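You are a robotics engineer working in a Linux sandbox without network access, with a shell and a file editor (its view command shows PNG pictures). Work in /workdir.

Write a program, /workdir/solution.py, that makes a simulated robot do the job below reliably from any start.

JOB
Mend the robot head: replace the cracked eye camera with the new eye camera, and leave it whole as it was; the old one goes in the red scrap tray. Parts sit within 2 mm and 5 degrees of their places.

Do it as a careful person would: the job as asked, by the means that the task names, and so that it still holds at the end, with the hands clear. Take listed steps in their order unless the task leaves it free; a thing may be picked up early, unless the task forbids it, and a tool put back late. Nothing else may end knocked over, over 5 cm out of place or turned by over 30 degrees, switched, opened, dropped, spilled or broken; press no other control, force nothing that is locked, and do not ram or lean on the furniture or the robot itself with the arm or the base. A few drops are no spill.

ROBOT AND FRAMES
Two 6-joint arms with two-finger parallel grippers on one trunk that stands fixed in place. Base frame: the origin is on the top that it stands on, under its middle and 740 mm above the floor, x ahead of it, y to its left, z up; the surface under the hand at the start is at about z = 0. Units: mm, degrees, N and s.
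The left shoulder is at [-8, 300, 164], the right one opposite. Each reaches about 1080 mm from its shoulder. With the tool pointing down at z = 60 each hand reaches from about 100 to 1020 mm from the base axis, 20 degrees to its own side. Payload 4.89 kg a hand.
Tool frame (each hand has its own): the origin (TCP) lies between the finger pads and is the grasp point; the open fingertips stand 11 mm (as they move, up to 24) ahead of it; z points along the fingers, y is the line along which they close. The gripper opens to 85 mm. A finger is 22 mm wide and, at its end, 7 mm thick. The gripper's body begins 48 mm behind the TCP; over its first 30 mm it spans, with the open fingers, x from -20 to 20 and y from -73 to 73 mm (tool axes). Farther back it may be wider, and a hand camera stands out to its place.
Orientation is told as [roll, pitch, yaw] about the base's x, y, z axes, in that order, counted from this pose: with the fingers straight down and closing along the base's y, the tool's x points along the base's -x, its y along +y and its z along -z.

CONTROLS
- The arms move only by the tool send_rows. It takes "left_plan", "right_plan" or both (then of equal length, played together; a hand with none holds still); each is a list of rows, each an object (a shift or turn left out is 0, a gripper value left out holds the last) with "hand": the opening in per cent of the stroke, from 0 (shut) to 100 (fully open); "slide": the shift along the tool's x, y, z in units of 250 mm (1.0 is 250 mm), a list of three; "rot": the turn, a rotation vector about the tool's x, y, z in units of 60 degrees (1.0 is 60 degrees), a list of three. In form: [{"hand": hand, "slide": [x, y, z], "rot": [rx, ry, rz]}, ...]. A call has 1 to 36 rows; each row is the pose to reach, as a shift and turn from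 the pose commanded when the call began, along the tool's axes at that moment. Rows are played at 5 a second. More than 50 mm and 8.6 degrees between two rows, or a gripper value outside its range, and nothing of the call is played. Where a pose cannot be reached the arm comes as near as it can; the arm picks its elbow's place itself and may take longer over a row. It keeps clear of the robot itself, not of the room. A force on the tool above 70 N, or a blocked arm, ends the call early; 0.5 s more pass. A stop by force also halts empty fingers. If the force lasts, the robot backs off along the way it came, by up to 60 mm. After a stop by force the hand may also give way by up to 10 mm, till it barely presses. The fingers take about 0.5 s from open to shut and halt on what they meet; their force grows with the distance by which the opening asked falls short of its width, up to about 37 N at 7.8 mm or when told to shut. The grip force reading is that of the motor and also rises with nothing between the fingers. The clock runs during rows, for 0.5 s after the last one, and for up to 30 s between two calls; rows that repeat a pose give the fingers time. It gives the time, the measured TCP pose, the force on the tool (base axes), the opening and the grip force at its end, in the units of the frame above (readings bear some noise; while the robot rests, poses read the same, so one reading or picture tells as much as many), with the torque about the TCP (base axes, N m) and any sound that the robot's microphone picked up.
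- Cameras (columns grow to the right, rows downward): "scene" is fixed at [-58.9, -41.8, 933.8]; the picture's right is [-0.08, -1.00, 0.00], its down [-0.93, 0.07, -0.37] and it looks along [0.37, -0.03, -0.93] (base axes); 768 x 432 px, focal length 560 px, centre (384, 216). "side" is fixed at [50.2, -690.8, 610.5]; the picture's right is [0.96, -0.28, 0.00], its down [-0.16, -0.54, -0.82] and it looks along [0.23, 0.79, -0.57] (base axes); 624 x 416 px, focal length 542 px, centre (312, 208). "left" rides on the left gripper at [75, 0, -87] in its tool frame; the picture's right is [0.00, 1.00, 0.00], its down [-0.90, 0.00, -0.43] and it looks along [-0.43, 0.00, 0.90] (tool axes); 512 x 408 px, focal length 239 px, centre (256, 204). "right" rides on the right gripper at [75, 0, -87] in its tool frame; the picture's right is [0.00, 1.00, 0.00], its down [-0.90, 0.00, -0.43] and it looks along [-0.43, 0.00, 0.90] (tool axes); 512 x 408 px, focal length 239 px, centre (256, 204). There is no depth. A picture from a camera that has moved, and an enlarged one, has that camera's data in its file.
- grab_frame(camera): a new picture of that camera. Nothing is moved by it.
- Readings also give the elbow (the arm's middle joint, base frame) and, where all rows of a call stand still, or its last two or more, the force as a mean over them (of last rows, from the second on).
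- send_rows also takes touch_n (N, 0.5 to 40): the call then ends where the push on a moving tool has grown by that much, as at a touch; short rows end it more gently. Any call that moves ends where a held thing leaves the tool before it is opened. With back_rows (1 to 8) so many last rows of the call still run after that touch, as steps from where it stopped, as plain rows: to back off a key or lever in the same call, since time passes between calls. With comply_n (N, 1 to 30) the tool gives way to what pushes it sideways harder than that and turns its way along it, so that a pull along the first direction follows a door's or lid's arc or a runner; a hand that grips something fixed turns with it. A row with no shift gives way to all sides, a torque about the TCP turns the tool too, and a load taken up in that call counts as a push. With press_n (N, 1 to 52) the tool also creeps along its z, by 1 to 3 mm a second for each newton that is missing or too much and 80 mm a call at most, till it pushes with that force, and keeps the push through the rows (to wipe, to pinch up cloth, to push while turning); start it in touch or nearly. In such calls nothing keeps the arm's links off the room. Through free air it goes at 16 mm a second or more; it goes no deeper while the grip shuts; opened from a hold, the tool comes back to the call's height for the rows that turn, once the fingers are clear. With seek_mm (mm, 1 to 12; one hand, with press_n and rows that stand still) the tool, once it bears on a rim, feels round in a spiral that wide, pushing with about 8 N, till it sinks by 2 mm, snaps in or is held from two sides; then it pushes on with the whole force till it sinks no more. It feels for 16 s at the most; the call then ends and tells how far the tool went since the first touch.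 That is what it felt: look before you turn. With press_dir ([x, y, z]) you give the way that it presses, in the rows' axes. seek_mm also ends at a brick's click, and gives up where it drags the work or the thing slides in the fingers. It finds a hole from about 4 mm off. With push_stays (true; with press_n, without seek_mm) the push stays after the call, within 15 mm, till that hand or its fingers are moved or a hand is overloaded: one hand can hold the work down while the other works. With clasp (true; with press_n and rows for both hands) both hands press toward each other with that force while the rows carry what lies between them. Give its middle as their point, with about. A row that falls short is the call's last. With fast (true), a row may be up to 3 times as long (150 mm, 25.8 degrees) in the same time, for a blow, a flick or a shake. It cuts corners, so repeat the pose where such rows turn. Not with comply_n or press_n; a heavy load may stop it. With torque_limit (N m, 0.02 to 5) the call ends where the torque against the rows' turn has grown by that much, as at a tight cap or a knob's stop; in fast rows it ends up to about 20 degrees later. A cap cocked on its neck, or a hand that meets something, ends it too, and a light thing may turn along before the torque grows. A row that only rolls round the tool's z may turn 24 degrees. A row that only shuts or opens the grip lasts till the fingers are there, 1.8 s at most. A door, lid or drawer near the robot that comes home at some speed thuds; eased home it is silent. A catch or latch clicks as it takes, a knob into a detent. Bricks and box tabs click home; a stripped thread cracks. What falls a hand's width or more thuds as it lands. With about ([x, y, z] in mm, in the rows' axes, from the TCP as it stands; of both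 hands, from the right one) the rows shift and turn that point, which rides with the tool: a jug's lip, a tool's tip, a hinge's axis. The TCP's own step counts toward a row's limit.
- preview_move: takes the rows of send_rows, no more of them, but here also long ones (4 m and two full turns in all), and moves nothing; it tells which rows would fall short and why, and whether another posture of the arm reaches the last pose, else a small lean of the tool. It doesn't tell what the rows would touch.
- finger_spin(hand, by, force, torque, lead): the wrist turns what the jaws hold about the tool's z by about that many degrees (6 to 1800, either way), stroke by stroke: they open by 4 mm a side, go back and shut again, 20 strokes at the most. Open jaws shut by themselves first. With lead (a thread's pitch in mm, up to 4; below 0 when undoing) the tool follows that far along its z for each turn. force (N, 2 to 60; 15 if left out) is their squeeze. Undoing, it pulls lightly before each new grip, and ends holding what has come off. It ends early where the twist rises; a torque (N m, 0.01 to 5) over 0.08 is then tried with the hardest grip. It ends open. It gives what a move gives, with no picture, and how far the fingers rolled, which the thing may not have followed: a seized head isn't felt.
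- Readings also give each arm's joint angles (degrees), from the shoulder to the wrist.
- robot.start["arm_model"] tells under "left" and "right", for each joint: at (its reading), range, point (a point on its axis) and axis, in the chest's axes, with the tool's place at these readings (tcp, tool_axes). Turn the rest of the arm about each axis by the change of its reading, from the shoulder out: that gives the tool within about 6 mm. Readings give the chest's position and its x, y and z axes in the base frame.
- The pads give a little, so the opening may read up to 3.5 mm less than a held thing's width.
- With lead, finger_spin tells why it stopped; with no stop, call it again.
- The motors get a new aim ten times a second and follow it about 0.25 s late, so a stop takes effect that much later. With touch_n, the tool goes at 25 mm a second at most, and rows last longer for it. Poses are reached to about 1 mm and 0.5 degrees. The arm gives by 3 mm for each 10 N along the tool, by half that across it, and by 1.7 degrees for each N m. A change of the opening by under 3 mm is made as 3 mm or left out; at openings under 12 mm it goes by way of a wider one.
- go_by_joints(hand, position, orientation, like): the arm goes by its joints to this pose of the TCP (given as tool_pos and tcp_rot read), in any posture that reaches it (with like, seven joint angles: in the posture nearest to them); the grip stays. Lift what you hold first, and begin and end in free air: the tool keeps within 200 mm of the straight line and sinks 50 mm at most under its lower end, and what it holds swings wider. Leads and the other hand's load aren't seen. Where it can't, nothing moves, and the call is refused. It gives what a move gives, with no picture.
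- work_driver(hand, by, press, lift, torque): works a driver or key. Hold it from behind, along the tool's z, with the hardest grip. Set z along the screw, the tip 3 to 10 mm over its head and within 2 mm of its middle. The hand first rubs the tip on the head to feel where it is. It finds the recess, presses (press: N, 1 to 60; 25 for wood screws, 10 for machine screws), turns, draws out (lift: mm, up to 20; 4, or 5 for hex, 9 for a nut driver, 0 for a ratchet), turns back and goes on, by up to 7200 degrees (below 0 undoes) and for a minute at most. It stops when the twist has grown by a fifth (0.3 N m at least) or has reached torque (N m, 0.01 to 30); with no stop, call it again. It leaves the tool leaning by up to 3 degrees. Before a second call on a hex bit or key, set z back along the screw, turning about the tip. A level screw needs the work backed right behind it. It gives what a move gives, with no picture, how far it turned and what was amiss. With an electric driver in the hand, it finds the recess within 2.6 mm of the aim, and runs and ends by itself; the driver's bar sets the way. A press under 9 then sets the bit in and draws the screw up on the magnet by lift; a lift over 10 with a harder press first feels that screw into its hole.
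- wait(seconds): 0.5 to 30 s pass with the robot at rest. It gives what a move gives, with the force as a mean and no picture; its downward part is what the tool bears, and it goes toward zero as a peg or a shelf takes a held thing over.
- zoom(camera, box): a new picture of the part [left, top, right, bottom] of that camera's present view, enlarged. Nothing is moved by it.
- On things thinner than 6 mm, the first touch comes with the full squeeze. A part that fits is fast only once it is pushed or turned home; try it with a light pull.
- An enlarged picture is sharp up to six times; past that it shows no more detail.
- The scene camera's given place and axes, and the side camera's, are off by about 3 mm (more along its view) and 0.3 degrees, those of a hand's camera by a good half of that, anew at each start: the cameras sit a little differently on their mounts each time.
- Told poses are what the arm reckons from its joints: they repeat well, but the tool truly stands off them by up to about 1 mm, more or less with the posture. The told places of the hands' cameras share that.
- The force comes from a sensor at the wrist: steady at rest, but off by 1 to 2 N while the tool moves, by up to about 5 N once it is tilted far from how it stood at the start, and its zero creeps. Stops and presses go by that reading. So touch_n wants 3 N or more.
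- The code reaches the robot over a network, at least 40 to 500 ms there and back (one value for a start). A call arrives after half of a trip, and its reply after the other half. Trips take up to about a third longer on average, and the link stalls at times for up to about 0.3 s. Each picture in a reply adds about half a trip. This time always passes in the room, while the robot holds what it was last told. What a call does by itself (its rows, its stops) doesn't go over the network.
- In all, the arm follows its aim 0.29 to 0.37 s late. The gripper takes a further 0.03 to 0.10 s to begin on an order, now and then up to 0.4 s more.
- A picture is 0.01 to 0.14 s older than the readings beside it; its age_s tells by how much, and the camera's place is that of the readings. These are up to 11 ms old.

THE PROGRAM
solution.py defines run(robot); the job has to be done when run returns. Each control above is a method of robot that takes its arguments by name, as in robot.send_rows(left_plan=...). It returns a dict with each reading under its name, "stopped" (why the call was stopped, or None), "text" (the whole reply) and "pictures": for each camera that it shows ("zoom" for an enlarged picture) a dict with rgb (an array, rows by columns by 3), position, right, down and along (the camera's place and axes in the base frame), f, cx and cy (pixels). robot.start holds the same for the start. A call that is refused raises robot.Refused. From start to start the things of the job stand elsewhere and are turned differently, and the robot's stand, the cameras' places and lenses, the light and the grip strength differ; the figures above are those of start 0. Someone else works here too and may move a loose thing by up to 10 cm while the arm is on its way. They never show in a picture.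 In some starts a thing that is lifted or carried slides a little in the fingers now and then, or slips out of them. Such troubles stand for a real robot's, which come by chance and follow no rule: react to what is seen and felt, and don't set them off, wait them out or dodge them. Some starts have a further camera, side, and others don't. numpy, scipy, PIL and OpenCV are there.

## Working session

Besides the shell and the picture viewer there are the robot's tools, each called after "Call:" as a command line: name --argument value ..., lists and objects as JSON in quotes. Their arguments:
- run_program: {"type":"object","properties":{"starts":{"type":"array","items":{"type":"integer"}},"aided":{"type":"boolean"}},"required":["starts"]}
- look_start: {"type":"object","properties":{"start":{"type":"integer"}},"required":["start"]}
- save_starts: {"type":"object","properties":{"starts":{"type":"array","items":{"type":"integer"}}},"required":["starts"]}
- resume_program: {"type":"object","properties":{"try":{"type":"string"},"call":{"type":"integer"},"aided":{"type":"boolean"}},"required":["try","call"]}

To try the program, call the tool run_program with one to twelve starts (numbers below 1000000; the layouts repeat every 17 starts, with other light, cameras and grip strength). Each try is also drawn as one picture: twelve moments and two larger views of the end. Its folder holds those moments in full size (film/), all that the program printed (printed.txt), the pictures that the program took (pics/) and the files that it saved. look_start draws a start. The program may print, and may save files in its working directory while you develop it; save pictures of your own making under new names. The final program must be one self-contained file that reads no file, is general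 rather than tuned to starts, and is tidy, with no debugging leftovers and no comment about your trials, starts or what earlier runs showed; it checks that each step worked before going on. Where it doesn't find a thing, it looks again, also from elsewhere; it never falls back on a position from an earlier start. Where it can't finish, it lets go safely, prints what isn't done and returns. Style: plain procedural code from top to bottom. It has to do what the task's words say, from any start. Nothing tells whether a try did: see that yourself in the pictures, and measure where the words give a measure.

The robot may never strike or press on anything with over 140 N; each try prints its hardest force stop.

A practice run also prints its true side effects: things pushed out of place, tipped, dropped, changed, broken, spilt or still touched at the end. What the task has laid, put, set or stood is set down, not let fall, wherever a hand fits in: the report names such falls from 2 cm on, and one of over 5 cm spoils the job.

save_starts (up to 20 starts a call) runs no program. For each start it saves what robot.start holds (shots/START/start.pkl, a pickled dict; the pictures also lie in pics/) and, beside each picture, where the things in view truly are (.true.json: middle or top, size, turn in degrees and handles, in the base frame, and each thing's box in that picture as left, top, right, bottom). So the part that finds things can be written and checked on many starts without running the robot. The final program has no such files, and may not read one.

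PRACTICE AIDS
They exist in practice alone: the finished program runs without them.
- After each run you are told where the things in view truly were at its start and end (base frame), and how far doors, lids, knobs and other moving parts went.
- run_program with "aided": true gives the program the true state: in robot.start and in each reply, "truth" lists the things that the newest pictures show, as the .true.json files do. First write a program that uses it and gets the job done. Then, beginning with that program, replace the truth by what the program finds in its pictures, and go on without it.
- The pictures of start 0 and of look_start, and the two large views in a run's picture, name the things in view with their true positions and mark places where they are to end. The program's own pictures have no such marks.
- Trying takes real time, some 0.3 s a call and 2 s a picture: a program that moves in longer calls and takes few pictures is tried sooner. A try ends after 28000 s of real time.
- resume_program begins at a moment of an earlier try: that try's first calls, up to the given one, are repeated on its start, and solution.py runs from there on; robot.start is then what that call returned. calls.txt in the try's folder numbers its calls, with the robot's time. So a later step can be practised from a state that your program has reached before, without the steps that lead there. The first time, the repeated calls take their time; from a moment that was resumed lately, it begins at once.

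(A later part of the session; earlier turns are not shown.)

View /workdir/m1.png

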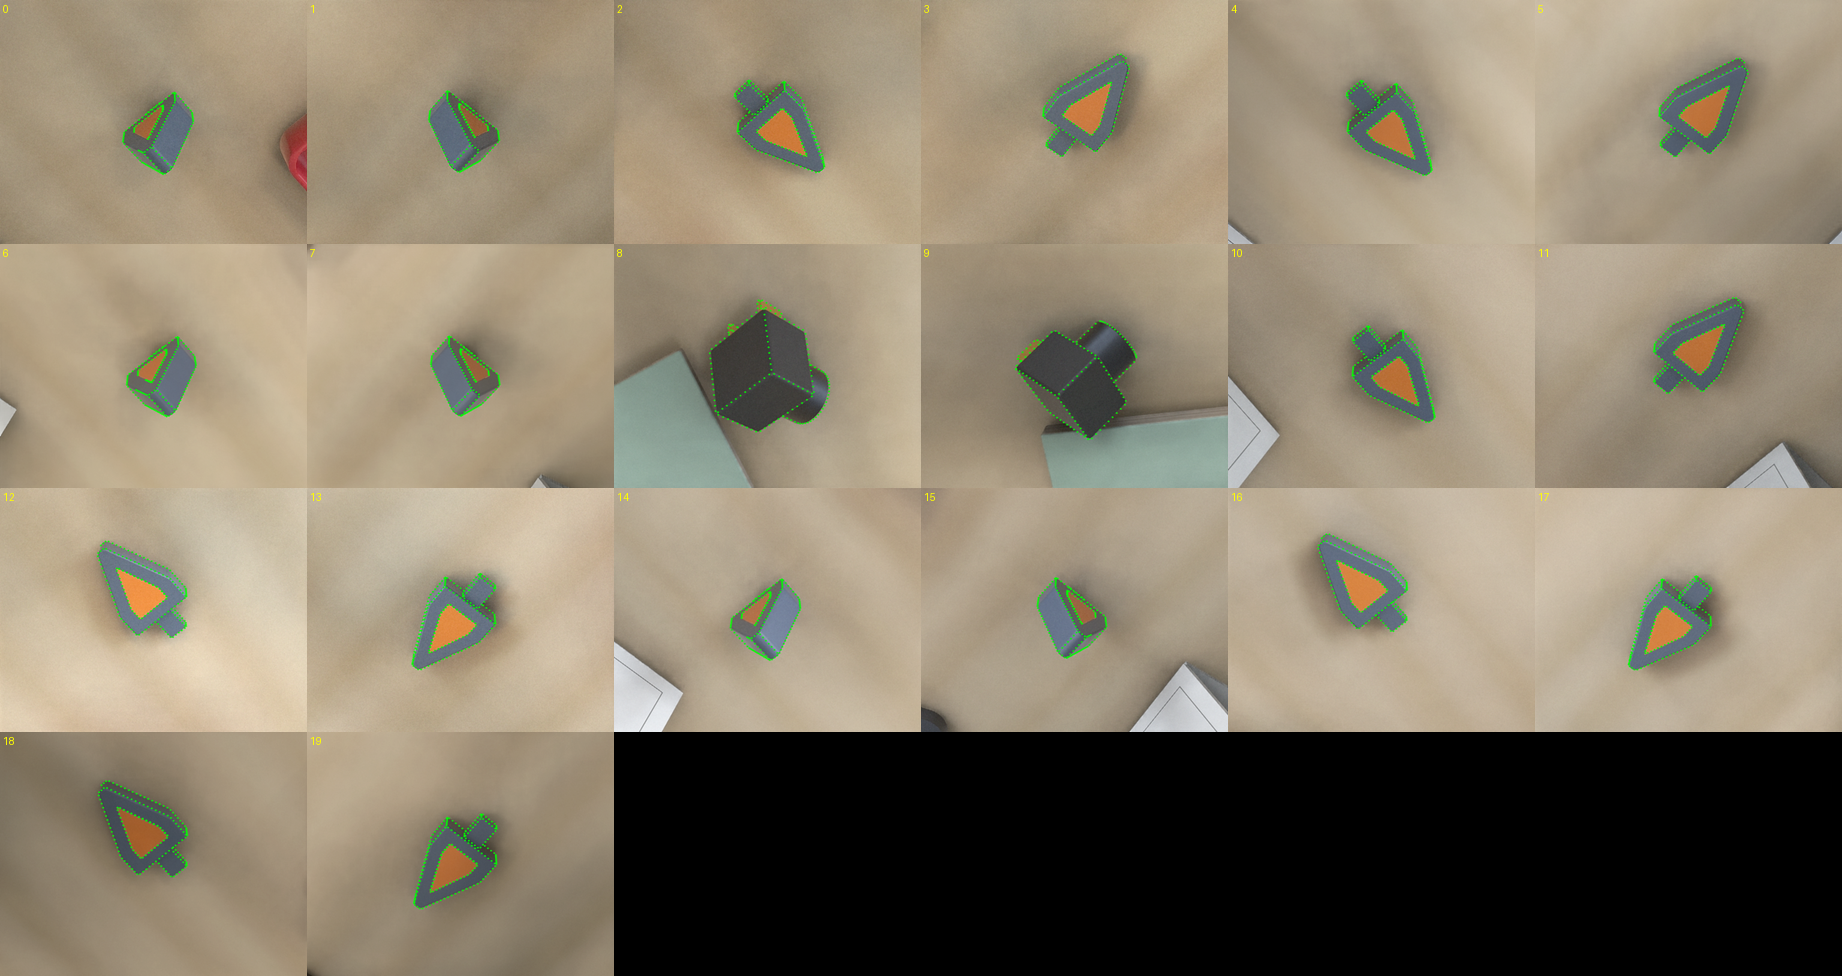

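```bash
cd /workdir && ls && wc -l src/*.py hook.py && cat src/a_geometry.py src/b_things.py
```

```text
ba.pkl
ba.py
ba2.pkl
ba2.py
build.py
devlib.py
dims.json
dims.py
dv.py
ex1.py
ex2.py
ex3.py
ex4.py
ex5.py
ex6.py
hook.py
m1.png
m2.png
mont.py
pics
runs
shots
showlog.py
solution.py
src
start0
t1.py
t2.py
t3.py
t4.py
t5.py
  170 src/a_geometry.py
  109 src/b_things.py
  117 src/c_edges.py
  145 src/d_colours.py
  217 src/e_arm.py
  214 src/f_looking.py
  172 src/g_planning.py
  160 src/h_handling.py
  108 src/i_job.py
   54 hook.py
 1466 total
"""Mend the robot head: take it apart, swap the cracked eye camera and put it together again.

The right arm does the work.  Every thing is a set of convex solids; it is found in the hand camera's
pictures by its colours and then measured by its edges.  Lengths are in mm, poses are 4 x 4 matrices.
"""
import functools
import types

import cv2
import numpy as np
from scipy import ndimage
from scipy.spatial import ConvexHull
from scipy.spatial.transform import Rotation

# ---------------------------------------------------------------- poses


def frame(place=(0, 0, 0), axes=np.eye(3)):
    pose = np.eye(4)
    pose[:3, :3], pose[:3, 3] = axes, place
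    return pose


def shift(x, y, z):
    return frame((x, y, z))


def turn(axes, degrees):
    return frame(axes=Rotation.from_euler(axes, degrees, degrees=True).as_matrix())


def twist(step):
    """The pose of a shift (first three values) and a rotation vector in radians (last three)."""
    return frame(step[:3], Rotation.from_rotvec(step[3:]).as_matrix())


def untwist(pose):
    return np.r_[pose[:3, 3], Rotation.from_matrix(pose[:3, :3]).as_rotvec()]


def inverse(pose):
    return frame(-pose[:3, :3].T @ pose[:3, 3], pose[:3, :3].T)


def apply(pose, points):
    return np.asarray(points, float) @ pose[:3, :3].T + pose[:3, 3]


def norm(vectors):
    return np.linalg.norm(vectors, axis=-1)


def unit(vectors):
    return vectors / np.maximum(norm(vectors), 1e-9)[..., None]


def apart(a, b):
    """Distance and angle (degrees) between two poses."""
    step = untwist(inverse(a) @ b)
    return norm(step[:3]), np.degrees(norm(step[3:]))


def tilt(pose):
    return np.degrees(np.arccos(np.clip(pose[2, 2], -1, 1)))


def heading(pose):
    return np.degrees(np.arctan2(pose[1, 0] - pose[0, 1], pose[0, 0] + pose[1, 1]))


# ---------------------------------------------------------------- shapes

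WOOD, GREEN, RED, ORANGE, GOLD, BLUE, DARK, LIGHT, DIM, UNSEEN = range(10)


def rectangle(width, depth, front=0.0, back=0.0):
    """Outline of a rectangle whose front (-y) and back corners are rounded."""
    points = []
    for quarter, radius in enumerate((back, back, front, front)):
        middle = (np.array([width, depth]) / 2 - radius) * [(1, 1), (-1, 1), (-1, -1), (1, -1)][quarter]
        angles = np.radians(90 * quarter + np.linspace(0, 90, 7 if radius else 1))
        points += list(middle + radius * np.c_[np.cos(angles), np.sin(angles)])
    return np.array(points)


def circle(diameter):
    angles = np.radians(np.arange(0, 360, 15))
    return diameter / 2 * np.c_[np.cos(angles), np.sin(angles)]


def solid(points, colour, trust=1.0):
    """A convex solid.  Its edges count in a fit with the weight trust."""
    hull = ConvexHull(points)
    edges = [(*sorted(set(hull.simplices[i]) & set(hull.simplices[j])), i, j)
             for i, others in enumerate(hull.neighbors) for j in others
             if i < j and hull.equations[i, :3] @ hull.equations[j, :3] < 0.9999]
    return dict(corners=np.array(points, float), colour=colour, trust=trust,
                faces=hull.simplices, normals=hull.equations[:, :3],
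                planes=np.unique(hull.equations.round(5), axis=0),
                edges=[(a, b, hull.equations[i, :3], hull.equations[j, :3]) for a, b, i, j in edges])


def prism(outline, low, high, colour, at=np.eye(4), trust=1.0):
    points = [(x, y, z) for z in (low, high) for x, y in outline]
    return solid(apply(at, points), colour, trust)


def edge_points(solids, spacing):
    """Points along the solids' edges, each with its direction, its two faces' normals and a weight."""
    rows = []
    for body in solids:
        for a, b, first, second in body['edges']:
            start, along = body['corners'][a], body['corners'][b] - body['corners'][a]
            count = int(np.ceil(norm(along) / spacing)) if norm(along) > 0.6 and body['trust'] else 0
            rows += [(*(start + along * (k + 0.5) / count), *unit(along), *first, *second,
                      body['trust'] * norm(along) / spacing / count) for k in range(count)]
    rows = np.array(rows).reshape(-1, 13)
    return dict(points=rows[:, :3], along=rows[:, 3:6], first=rows[:, 6:9], second=rows[:, 9:12],
                weight=rows[:, 12])


def skin_points(shape, count):
    """Points spread over the outer faces, each with its normal and colour; rare colours get more of them."""
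    dice, rows = np.random.default_rng(0), []
    for body in shape['solids']:
        corners = body['corners'][body['faces']]
        area = norm(np.cross(corners[:, 1] - corners[:, 0], corners[:, 2] - corners[:, 0])) / 2
        faces = dice.choice(len(area), int(area.sum() / shape['radius'] ** 2 * 3 * count) + 1, p=area / area.sum())
        points = np.einsum('nk,nkj->nj', dice.dirichlet(np.ones(3), len(faces)), corners[faces])
        rows.append(np.c_[points, body['normals'][faces], np.full(len(faces), body['colour'])])
    rows = dice.permutation(np.vstack(rows))
    rows = rows[distance_to(rows[:, :3] + 0.05 * rows[:, 3:6], shape, np.eye(4)) > 0.02]
    groups = [rows[rows[:, 6] == colour] for colour in np.unique(rows[:, 6])]
    shares = np.array([len(group) for group in groups]) ** 0.6
    rows = np.vstack([group[:int(count * share / shares.sum())] for group, share in zip(groups, shares)])
    rows = dice.permutation(rows)
    return dict(skin=rows[:, :3], normals=rows[:, 3:6], colours=rows[:, 6].astype(int))


def model(solids, spacing=None):
    """A shape made of solids; with a spacing also the points by which it is found and measured."""
    corners = np.vstack([body['corners'] for body in solids])
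    middle = (corners.min(0) + corners.max(0)) / 2
    shape = dict(solids=solids, corners=corners, middle=middle, radius=norm(corners - middle).max())
    if spacing:
        shape.update(edge_points(solids, spacing), **skin_points(shape, 300 * spacing))
    return shape


def hidden(points, eye, shape, pose):
    """Which points the shape at that pose hides from the eye."""
    points, eye = apply(inverse(pose), points), apply(inverse(pose), eye)
    rays = unit(eye - points)
    covered = np.zeros(len(points), bool)
    for body in shape['solids']:
        normals, offsets = body['planes'][:, :3], body['planes'][:, 3]
        height, slope = points @ normals.T + offsets + 0.04, rays @ normals.T
        reach = -height / np.where(np.abs(slope) < 1e-9, 1e-9, slope)
        enter = np.where(slope <= -1e-9, reach, 0).max(1).clip(0)
        covered |= np.where(slope > -1e-9, reach, np.inf).min(1) > enter
    return covered


def distance_to(points, shape, pose):
    """A lower bound of each point's distance to the shape at that pose; below zero inside it."""
    points = apply(inverse(pose), points)
    return np.min([(points @ body['planes'][:, :3].T + body['planes'][:, 3]).max(1)
                   for body in shape['solids']], axis=0)


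# ---------------------------------------------------------------- the things of the job

# The head's frame lies on the table under the middle of the cap, with the snout toward -y.  The eye's frame
# lies in the middle of its body, the ear's at the root of its peg and the cap's in the middle of its rim.
FACING = turn('x', 90)
SEATS = {'cap': shift(0, 0, 71.7),
         'left ear': shift(33, 22, 112.2), 'right ear': shift(-33, 22, 112.2),
         'left eye': shift(21, -28, 92.4), 'right eye': shift(-21, -28, 92.4)}
KNOB = shift(0, -12, 40)


def mirrored(half):
    return [(side * x, *rest) for side in (-1, 1) for x, *rest in half]


def eye_solids(cracked):
    solids = [prism(rectangle(23.6, 17.4), -11.2, 11.2, DARK), prism(circle(17.3), 8.7, 20.9, DARK, FACING)]
    solids += [prism(rectangle(1.3, 8.8), -19.4, -11.2, GOLD, shift(x, 0, 0)) for x in (-6.5, 6.5)]
    if cracked:
        return solids + [prism(rectangle(19.2, 14.5), 11.2, 11.4, RED)]
    return solids + [prism(circle(12.9), 20.9, 21.1, BLUE, FACING), prism(circle(6.1), 21.1, 21.2, DARK, FACING)]


def ear_solids():
    patch = mirrored([(8.15, 5.35), (8.15, 11.6), (0.35, 30.3)])
    return [prism(mirrored([(14.7, 0), (14.7, 12.1), (2.1, 40.7)]), -6.15, 6.15, DARK, FACING),
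            prism(patch, 6.15, 6.35, ORANGE, FACING), prism(patch, -6.35, -6.15, ORANGE, FACING),
            prism(rectangle(8.9, 5.85), -12.2, 0, DARK)]


def cap_solids():
    knob = [(x, y, z) for diameter, z in ((40, 0), (40, 17), (36.5, 19.6)) for x, y in circle(diameter)]
    solids = [prism(rectangle(104, 92, 15, 26), 0, 40, LIGHT), solid(apply(KNOB, knob), DARK)]
    for side in (-1, 1):
        solids += [prism(circle(18.7), 39.8, 40.1, DARK, shift(33 * side, 22, 0)),
                   prism(rectangle(24, 1.2), 31, 34, ORANGE, shift(21 * side, -46.6, 0), 0.3)]
    return solids


def base_solids():
    snout = mirrored([(x, y, z) for x, y in ((26.7, -46), (19.5, -101)) for z in (50.8, 70.3)])
    solids = [prism(rectangle(129.8, 133, 13, 13), 0, 11.5, DARK, shift(0, -7.6, 0), 0.5),
              prism(circle(60), 11.5, 34.4, DARK, trust=0),
              prism(rectangle(103.5, 91.5, 14, 25.6), 34.4, 71.5, DARK, trust=0.5),
              solid(snout, LIGHT, 0.2),
              prism(rectangle(44, 30), 71.5, 73.3, GREEN, shift(0, 2, 0)),
              prism(rectangle(12, 12), 73.3, 74.8, DARK, shift(0, 2, 0))]
    for side in (-1, 1):
        post, socket = shift(33 * side, 22, 0), shift(21 * side, -28, 0)
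        solids += [prism(circle(18.3), 71.5, 111.8, DARK, post), prism(rectangle(9.3, 6.3), 111.8, 112, DARK, post),
                   prism(rectangle(24, 18), 71.5, 81.2, LIGHT, socket)]
        solids += [prism(rectangle(1.9, 9.4), 81.2, 81.3, DARK, socket @ shift(x, 0, 0)) for x in (-6.5, 6.5)]
    return solids


def board_solids():
    return [prism(rectangle(109.5, 95), 0, 10.6, GREEN, shift(0, -2.7, 0)),
            prism(rectangle(26, 20), 10.6, 19.8, LIGHT, shift(0, -8, 0)),
            prism(rectangle(110, 5), 0, 26.5, LIGHT, shift(0, 47.3, 0))]


def tray_solids():
    solids = [prism(rectangle(118, 88, 8, 8), 0, 4, RED, trust=0)]
    for quarter, (length, out) in enumerate([(62, 50), (47, 65)] * 2):
        wall = mirrored([(length - inset, out - inset - depth, z) for inset, z in ((5, 0), (0, 28)) for depth in (0, 3)])
        solids.append(solid(apply(turn('z', 90 * quarter), wall), RED))
    return solids


def moved_solids(solids, pose):
    return [solid(apply(pose, body['corners']), body['colour'], body['trust']) for body in solids]


EAR, CAP = model(ear_solids(), 2), model(cap_solids(), 4)
GOOD_EYE, CRACKED_EYE = model(eye_solids(False), 2), model(eye_solids(True), 2)
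SHAPES = {'left ear': EAR, 'right ear': EAR, 'cap': CAP, 'new eye': GOOD_EYE, 'sound eye': GOOD_EYE,
          'cracked eye': CRACKED_EYE, 'board': model(board_solids(), 4), 'tray': model(tray_solids(), 4)}


@functools.cache
def head_model(fitted):
    """The head with the given (part, seat) pairs in place."""
    solids = base_solids()
    for part, seat in fitted:
        solids += moved_solids(SHAPES[part]['solids'], SEATS[seat])
    return model(solids, 4)


# ---------------------------------------------------------------- the gripper


def tip_reach(gap):
    """How far the fingertips stand ahead of the TCP at this opening."""
    return np.sqrt(57 ** 2 - (gap / 2 - 5) ** 2) - 32


@functools.cache
def finger_model(gap):
    """What the gripper hides from its own camera, a little enlarged."""
    tip, inner = tip_reach(gap), gap / 2
    solids = [prism(circle(80), -142, -65, DARK)]
    for side in (-1, 1):
        links = ((inner + 3, tip - 38), (inner + 22, tip - 32), (inner + 34, tip - 50), (66, -70), (5, -70))
        solids += [prism(rectangle(24.5, 8.4), tip - 39, tip + 1.2, DARK, shift(0, side * (inner + 3.7), 0)),
                   prism(rectangle(18, 10), tip - 60, tip - 4, DARK, shift(0, side * (inner + 10), 0)),
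                   solid(mirrored([(21, side * y, z) for y, z in links]), DARK)]
    return model(solids)
```

```bash
cd /workdir && cat src/c_edges.py src/d_colours.py
```

```text
# ---------------------------------------------------------------- measuring by edges

MOUNT = frame((75.1, 0, -87.5), Rotation.from_euler('xz', [-25.5, 90], degrees=True).as_matrix())
RESTING = np.r_[15, 15, 0.7, np.radians([0.2, 0.2, 15])]
LOOSE = np.r_[8, 8, 4, np.radians([8, 8, 15])]
IN_HAND = np.r_[4, 0.6, 4, np.radians([0.7, 6, 0.7])]
MOUNT_SPREAD = np.r_[1.5, 1.5, 2, np.radians([0.2, 0.2, 0.2])]


def project(view, points):
    """Pixels and depths of points of the base frame."""
    local = apply(inverse(view['camera']), points)
    depth = np.maximum(local[..., 2], 1.0)
    return view['centre'] + view['f'] * local[..., :2] / depth[..., None], depth


def in_picture(view, pixels, margin=0):
    size = np.array(view['rgb'].shape[1::-1])
    return np.all((pixels >= margin) & (pixels < size - 1 - margin), axis=-1)


def visible_edges(shape, pose, view, others):
    """Numbers of the edge points that show in the view as an outline or as a sharp crease."""
    eye, points = view['camera'][:3, 3], apply(pose, shape['points'])
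    rays = unit(apply(inverse(pose), eye) - shape['points'])
    first, second = (rays * shape['first']).sum(1), (rays * shape['second']).sum(1)
    sharp = (shape['first'] * shape['second']).sum(1) < 0.8
    shown = ((first > 0) != (second > 0)) | (sharp & (first > 0))
    shown &= (np.abs((rays * shape['along']).sum(1)) < 0.95) & in_picture(view, project(view, points)[0], 3)
    numbers = np.flatnonzero(shown)
    for cover, place in [(shape, pose), (view['fingers'], view['tool']), *others]:
        numbers = numbers[~hidden(points[numbers], eye, cover, place)]
    return numbers


def edge_matches(shape, pose, view, others, reach):
    """For each visible edge point: the picture's edges within reach across it, and how a move shifts it."""
    numbers = visible_edges(shape, pose, view, others)
    if not len(numbers):
        return None
    points = apply(pose, shape['points'][numbers])
    pixels, depth = project(view, points)
    along = unit(project(view, points + 0.1 * shape['along'][numbers] @ pose[:3, :3].T)[0] - pixels)
    across = along[:, ::-1] * [1, -1]
    scale = view['f'] / depth
    step = max(reach * np.median(scale) / 12, 0.5)
    image = cv2.GaussianBlur(view['rgb'].astype(np.float32), (0, 0), max(0.8 * step, 0.9))
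    offsets = np.arange(-14, 15) * step
    profile = 0
    for side in (-2, 0, 2):
        grid = (pixels + side * step * along - 0.5)[:, None] + offsets[:, None] * across[:, None]
        profile += cv2.remap(image, grid.astype(np.float32), None, cv2.INTER_LINEAR,
                             borderMode=cv2.BORDER_REPLICATE) / 3
    slope = norm(profile[:, 2:] - profile[:, :-2]) * max(1 / step, 1)
    before, middle, after = slope[:, :-2], slope[:, 1:-1], slope[:, 2:]
    contrast = middle / (profile[:, 2:-2].mean(2) + 25)
    strength = ((middle > before) & (middle >= after)) * np.clip((contrast - 0.03) / 0.12, 0, 1)
    vertex = np.clip((after - before) / (2 * np.maximum(2 * middle - before - after, 1e-6)), -0.5, 0.5)
    local = apply(inverse(view['camera']), points)
    push = np.c_[across, -(across * local[:, :2]).sum(1) / depth]
    in_base = push @ view['camera'][:3, :3].T
    return dict(numbers=numbers, found=(offsets[2:-2] + vertex * step) / scale[:, None], strength=strength,
                weight=shape['weight'][numbers], blur=0.6 / scale,
                by_pose=np.c_[in_base, np.cross(points - pose[:3, 3], in_base)],
                by_camera=-np.c_[push, np.cross(local, push)])


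def settle(matches, moves, known, reach):
    """The step, in units of the prior's spread, that brings the edge points onto the picture's edges."""
    found, strength, weight, blur = (np.concatenate([m[key] for m in matches])
                                     for key in ('found', 'strength', 'weight', 'blur'))
    step = np.zeros(len(known))
    for width in reach * np.geomspace(0.5, 0.17, 10):
        miss = found - (moves @ step)[:, None]
        belief = strength * np.exp(-0.5 * (miss / np.hypot(width, blur)[:, None]) ** 2)
        trust = weight * belief.sum(1) / (belief.sum(1) + 0.15) / (0.3 + width ** 2)
        aim = (belief * found).sum(1) / (belief.sum(1) + 1e-9)
        step = np.linalg.solve(moves.T * trust @ moves + np.eye(len(known)), moves.T @ (trust * aim) - known)
    near = np.abs(found - (moves @ step)[:, None]) < 0.45 + blur[:, None]
    return step, weight @ np.minimum(2 * (strength * near).max(1), 1) / (weight.sum() + 3)


def fit(shape, pose, views, spread, reaches, others=(), axes=np.eye(3)):
    """The pose near the given one that matches the views best, and the share of edges that it explains.

    spread tells how far it may shift along and turn about the given axes.
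    """
    basis, moved, support = np.kron(np.eye(2), axes) * spread, np.zeros(6), 0.0
    for reach in reaches:
        matches = [m for m in (edge_matches(shape, pose, view, others, reach) for view in views) if m]
        if not matches:
            return pose, 0.0
        step, support = settle(matches, np.vstack([m['by_pose'] for m in matches]) @ basis, moved, reach)
        moved += step
        pose = displaced(pose, basis @ step)
    return pose, support


def displaced(pose, step):
    """The pose shifted along the base's axes and turned about its own origin."""
    return frame(pose[:3, 3] + step[:3], twist(step)[:3, :3] @ pose[:3, :3])


def fit_with_mount(shape, pose, views):
    """The pose of a resting thing together with the camera's offset from its told place."""
    offset, moved = np.eye(4), np.zeros(12)
    spread = np.r_[RESTING * [1, 1, 0.4, 1, 1, 1], MOUNT_SPREAD]
    for reach in (5, 3, 2, 1.3, 1, 1):
        matches = [m for m in (edge_matches(shape, pose, dict(view, camera=view['camera'] @ offset), (), reach)
                               for view in views) if m]
        moves = np.vstack([np.c_[m['by_pose'], m['by_camera']] for m in matches]) * spread
        step, support = settle(matches, moves, moved, reach)
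        moved += step
        pose, offset = displaced(pose, (step * spread)[:6]), offset @ twist((step * spread)[6:])
    return pose, offset, support


# ---------------------------------------------------------------- finding by colours

# How well a colour of the picture (columns) agrees with a colour of a shape (rows).
AGREEMENT = np.array([
    # wood green red orange gold blue dark light dim unseen
    [1.0, -1.0, -1.0, -1.0, -1.0, -1.0, -1.0, -1.0, -1.0, 0.0],  # wood
    [-1.0, 1.0, -1.0, -1.0, -1.0, 0.0, -0.3, -0.5, -0.3, 0.0],  # green
    [-1.0, -1.0, 1.0, 0.3, -1.0, -1.0, -0.7, -0.2, -0.4, 0.0],  # red
    [-1.0, -1.0, 0.5, 1.5, 0.5, -1.0, -0.7, -0.7, -0.7, 0.0],  # orange
    [-0.8, -1.0, -1.0, 0.5, 2.0, -1.0, 0.1, -0.5, -0.2, 0.0],  # gold
    [-1.0, -0.5, -1.0, -1.0, -1.0, 2.0, -0.3, -0.3, -0.3, 0.0],  # blue
    [-1.0, -1.0, -0.5, -0.5, -0.5, -0.2, 1.0, -0.5, 0.8, 0.0],  # dark
    [-1.0, -1.0, -1.0, -0.5, -1.0, -0.5, -0.7, 1.0, 0.6, 0.0],  # light
], np.float32)
DICE = np.random.default_rng(0)


def colour_map(rgb, wood):
    """Each pixel's colour, judged against the colour of the table."""
    tone = np.log((cv2.GaussianBlur(rgb.astype(np.float32), (0, 0), 0.9) + 8) / (wood + 8))
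    red, blue, light = tone[..., 0] - tone[..., 1], tone[..., 2] - tone[..., 1], tone.mean(2)
    grey = (blue > 0.13) | (light < -0.95)
    rules = [(RED, (red > 0.45) & (blue > 0.03)), (ORANGE, red > 0.28), (GOLD, (blue < -0.19) & (red > -0.2)),
             (BLUE, (red < -0.42) & (blue > 0.3)), (GREEN, red < -0.12 - 0.75 * blue.clip(0)),
             (DARK, grey & (light < -0.55)), (DIM, grey & (light < -0.25)), (LIGHT, grey)]
    return np.select([rule for _, rule in rules], [colour for colour, _ in rules], WOOD).astype(np.uint8)


def colours_without(view, others, margin=2):
    """The view's colour map with the fingers and the other things left out, and a border round it."""
    cover = np.zeros(view['colours'].shape, np.uint8)
    for shape, pose in [(view['fingers'], view['tool']), *others]:
        for body in shape['solids']:
            pixels, depth = project(view, apply(pose, body['corners']))
            if depth.max() > 1:
                cv2.fillConvexPoly(cover, cv2.convexHull(pixels.clip(-20000, 20000).astype(np.int32)), 1)
    cover = cv2.dilate(cover, np.ones((2 * margin + 1,) * 2, np.uint8))
    return np.pad(np.where(cover, UNSEEN, view['colours']), 1, constant_values=UNSEEN)


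def colours_at(colours, pixels):
    """Reads a colour map that has a border."""
    columns, rows = np.moveaxis((pixels + 1).clip(0, np.array(colours.shape[::-1]) - 1).astype(int), -1, 0)
    return colours[rows, columns]


def agreement(shape, poses, views, maps, numbers):
    """For many poses at once, how well the given skin points agree with the colour maps."""
    skin, normals = shape['skin'][numbers].astype(np.float32), shape['normals'][numbers].astype(np.float32)
    score = 0
    for view, colours in zip(views, maps):
        local = (inverse(view['camera']) @ poses).astype(np.float32)
        points = skin @ local[:, :3, :3].transpose(0, 2, 1) + local[:, None, :3, 3]
        toward = -np.einsum('mji,mj->mi', local[:, :3, :3], unit(local[:, :3, 3]))
        pixels = points[..., :2] * (view['f'] / points[..., 2:].clip(1)) + view['centre'].astype(np.float32)
        match = AGREEMENT[shape['colours'][numbers], colours_at(colours, pixels)]
        score += ((toward @ normals.T).clip(0) * match).mean(1)
    return score


def likeness(shape, pose, views, others=()):
    """How well the shape's visible skin agrees with the views, colour by colour: 1 at best, -1 at worst."""
    points, normals = apply(pose, shape['skin'] + 0.1 * shape['normals']), shape['normals'] @ pose[:3, :3].T
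    total, weight = 0.0, 3.0
    for view in views:
        eye = view['camera'][:3, 3]
        seen = colours_at(colours_without(view, ()), project(view, points)[0])
        facing = (unit(eye - points) * normals).sum(1).clip(0) * (seen != UNSEEN)
        for cover, place in [(shape, pose), *others]:
            facing[facing > 0] *= ~hidden(points[facing > 0], eye, cover, place)
        total += facing @ AGREEMENT[shape['colours'], seen].clip(-1, 1)
        weight += facing.sum()
    return total / weight


def scattered(poses, centre, spread):
    """The poses, each shifted and turned about its point centre by a random step of that spread."""
    steps = DICE.normal(size=(len(poses), 6)) * spread
    moved = poses.copy()
    moved[:, :3, :3] = Rotation.from_rotvec(steps[:, 3:]).as_matrix() @ poses[:, :3, :3]
    moved[:, :3, 3] += steps[:, :3] + (poses[:, :3, :3] - moved[:, :3, :3]) @ centre
    return moved


def climb(shape, poses, score, spread, climbers):
    """Improves the best of the poses, each on its own, and gives the clearly different ones, best first."""
    scores = np.concatenate([score(part) for part in np.array_split(poses, len(poses) // 3000 + 1)])
    for size in np.geomspace(1, 0.15, 12):
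        best = np.argsort(-scores)[:climbers]
        tries = scattered(np.repeat(poses[best], 14, axis=0), shape['middle'], size * spread)
        tries[::14] = poses[best]
        scores = score(tries).reshape(-1, 14)
        poses, scores = tries[14 * np.arange(len(best)) + scores.argmax(1)], scores.max(1)
        climbers = max(int(climbers * 0.88), 12)
    different = []
    for pose in poses[np.argsort(-scores)]:
        if all(np.any(np.array(apart(pose, other)) > (shape['radius'] / 4, 20)) for other in different):
            different.append(pose)
    return different


def best_fit(shape, poses, views, spread, reaches, others, axes=np.eye(3)):
    """Measures each of the poses by edges and gives the best with its quality, which is 1 at best."""
    results = []
    for pose in poses:
        pose, support = fit(shape, pose, views, spread, reaches, others, axes)
        results.append((pose, (support + likeness(shape, pose, views, others)) / 2))
    return max(results, key=lambda result: result[1])


def find_upright(shape, views, low, high, others=()):
    """Finds a large thing that stands on the table with its origin between low and high."""
    maps = [colours_without(view, others) for view in views]
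    top = shape['skin'] + 0.1 * shape['normals']
    numbers = np.flatnonzero((shape['normals'][:, 2] > 0.5) & ~hidden(top, (0, 0, 1e4), shape, np.eye(4)))[:130]
    places = np.array([(x, y, 0) for x in np.arange(low[0], high[0], 14) for y in np.arange(low[1], high[1], 14)])
    above = places + (0, 0, np.median(shape['skin'][numbers, 2]))
    seen = np.array([colours_at(colours, project(view, above)[0]) for view, colours in zip(views, maps)])
    places = places[((seen != WOOD) & (seen != UNSEEN)).any(0) & (seen != WOOD).all(0)]
    if not len(places):
        return None, 0.0
    poses = np.tile([turn('z', yaw) for yaw in range(0, 360, 15)], (len(places), 1, 1))
    poses[:, :3, 3] = np.repeat(places, 24, axis=0)
    poses = climb(shape, poses, lambda poses: agreement(shape, poses, views, maps, numbers),
                  np.array([7, 7, 0, 0, 0, 0.12]), 120)
    return best_fit(shape, poses[:5], views, RESTING, (9, 5, 3, 2), others)


def find_loose(shape, views, point, others=()):
    """Finds a small part that lies near the point in any way."""
    maps = [colours_without(view, ()) for view in views]

    def score(poses):
        lowest = (poses[:, 2, :3] @ shape['corners'].T).min(1) + poses[:, 2, 3]
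        return agreement(shape, poses, views, maps, np.arange(200)) + 0.01 * len(views) * (lowest + 1).clip(None, 0)

    poses = np.tile(np.eye(4), (9000, 1, 1))
    poses[:, :3, :3] = Rotation.random(len(poses), random_state=DICE).as_matrix()
    poses[:, :3, 3] = point + DICE.normal(size=(len(poses), 3)) * 5 - poses[:, :3, :3] @ shape['middle']
    poses = climb(shape, poses, score, np.array([3, 3, 3, 0.2, 0.2, 0.2]), 200)
    pose, _ = best_fit(shape, poses[:8], views, LOOSE, (4, 3, 2, 1.3, 1), others)
    lookalikes = [pose @ turn('y', angle) for angle in (0, 90, 180, 270)]
    return best_fit(shape, lookalikes, views, LOOSE, (2, 1.3, 1, 1), others)
```

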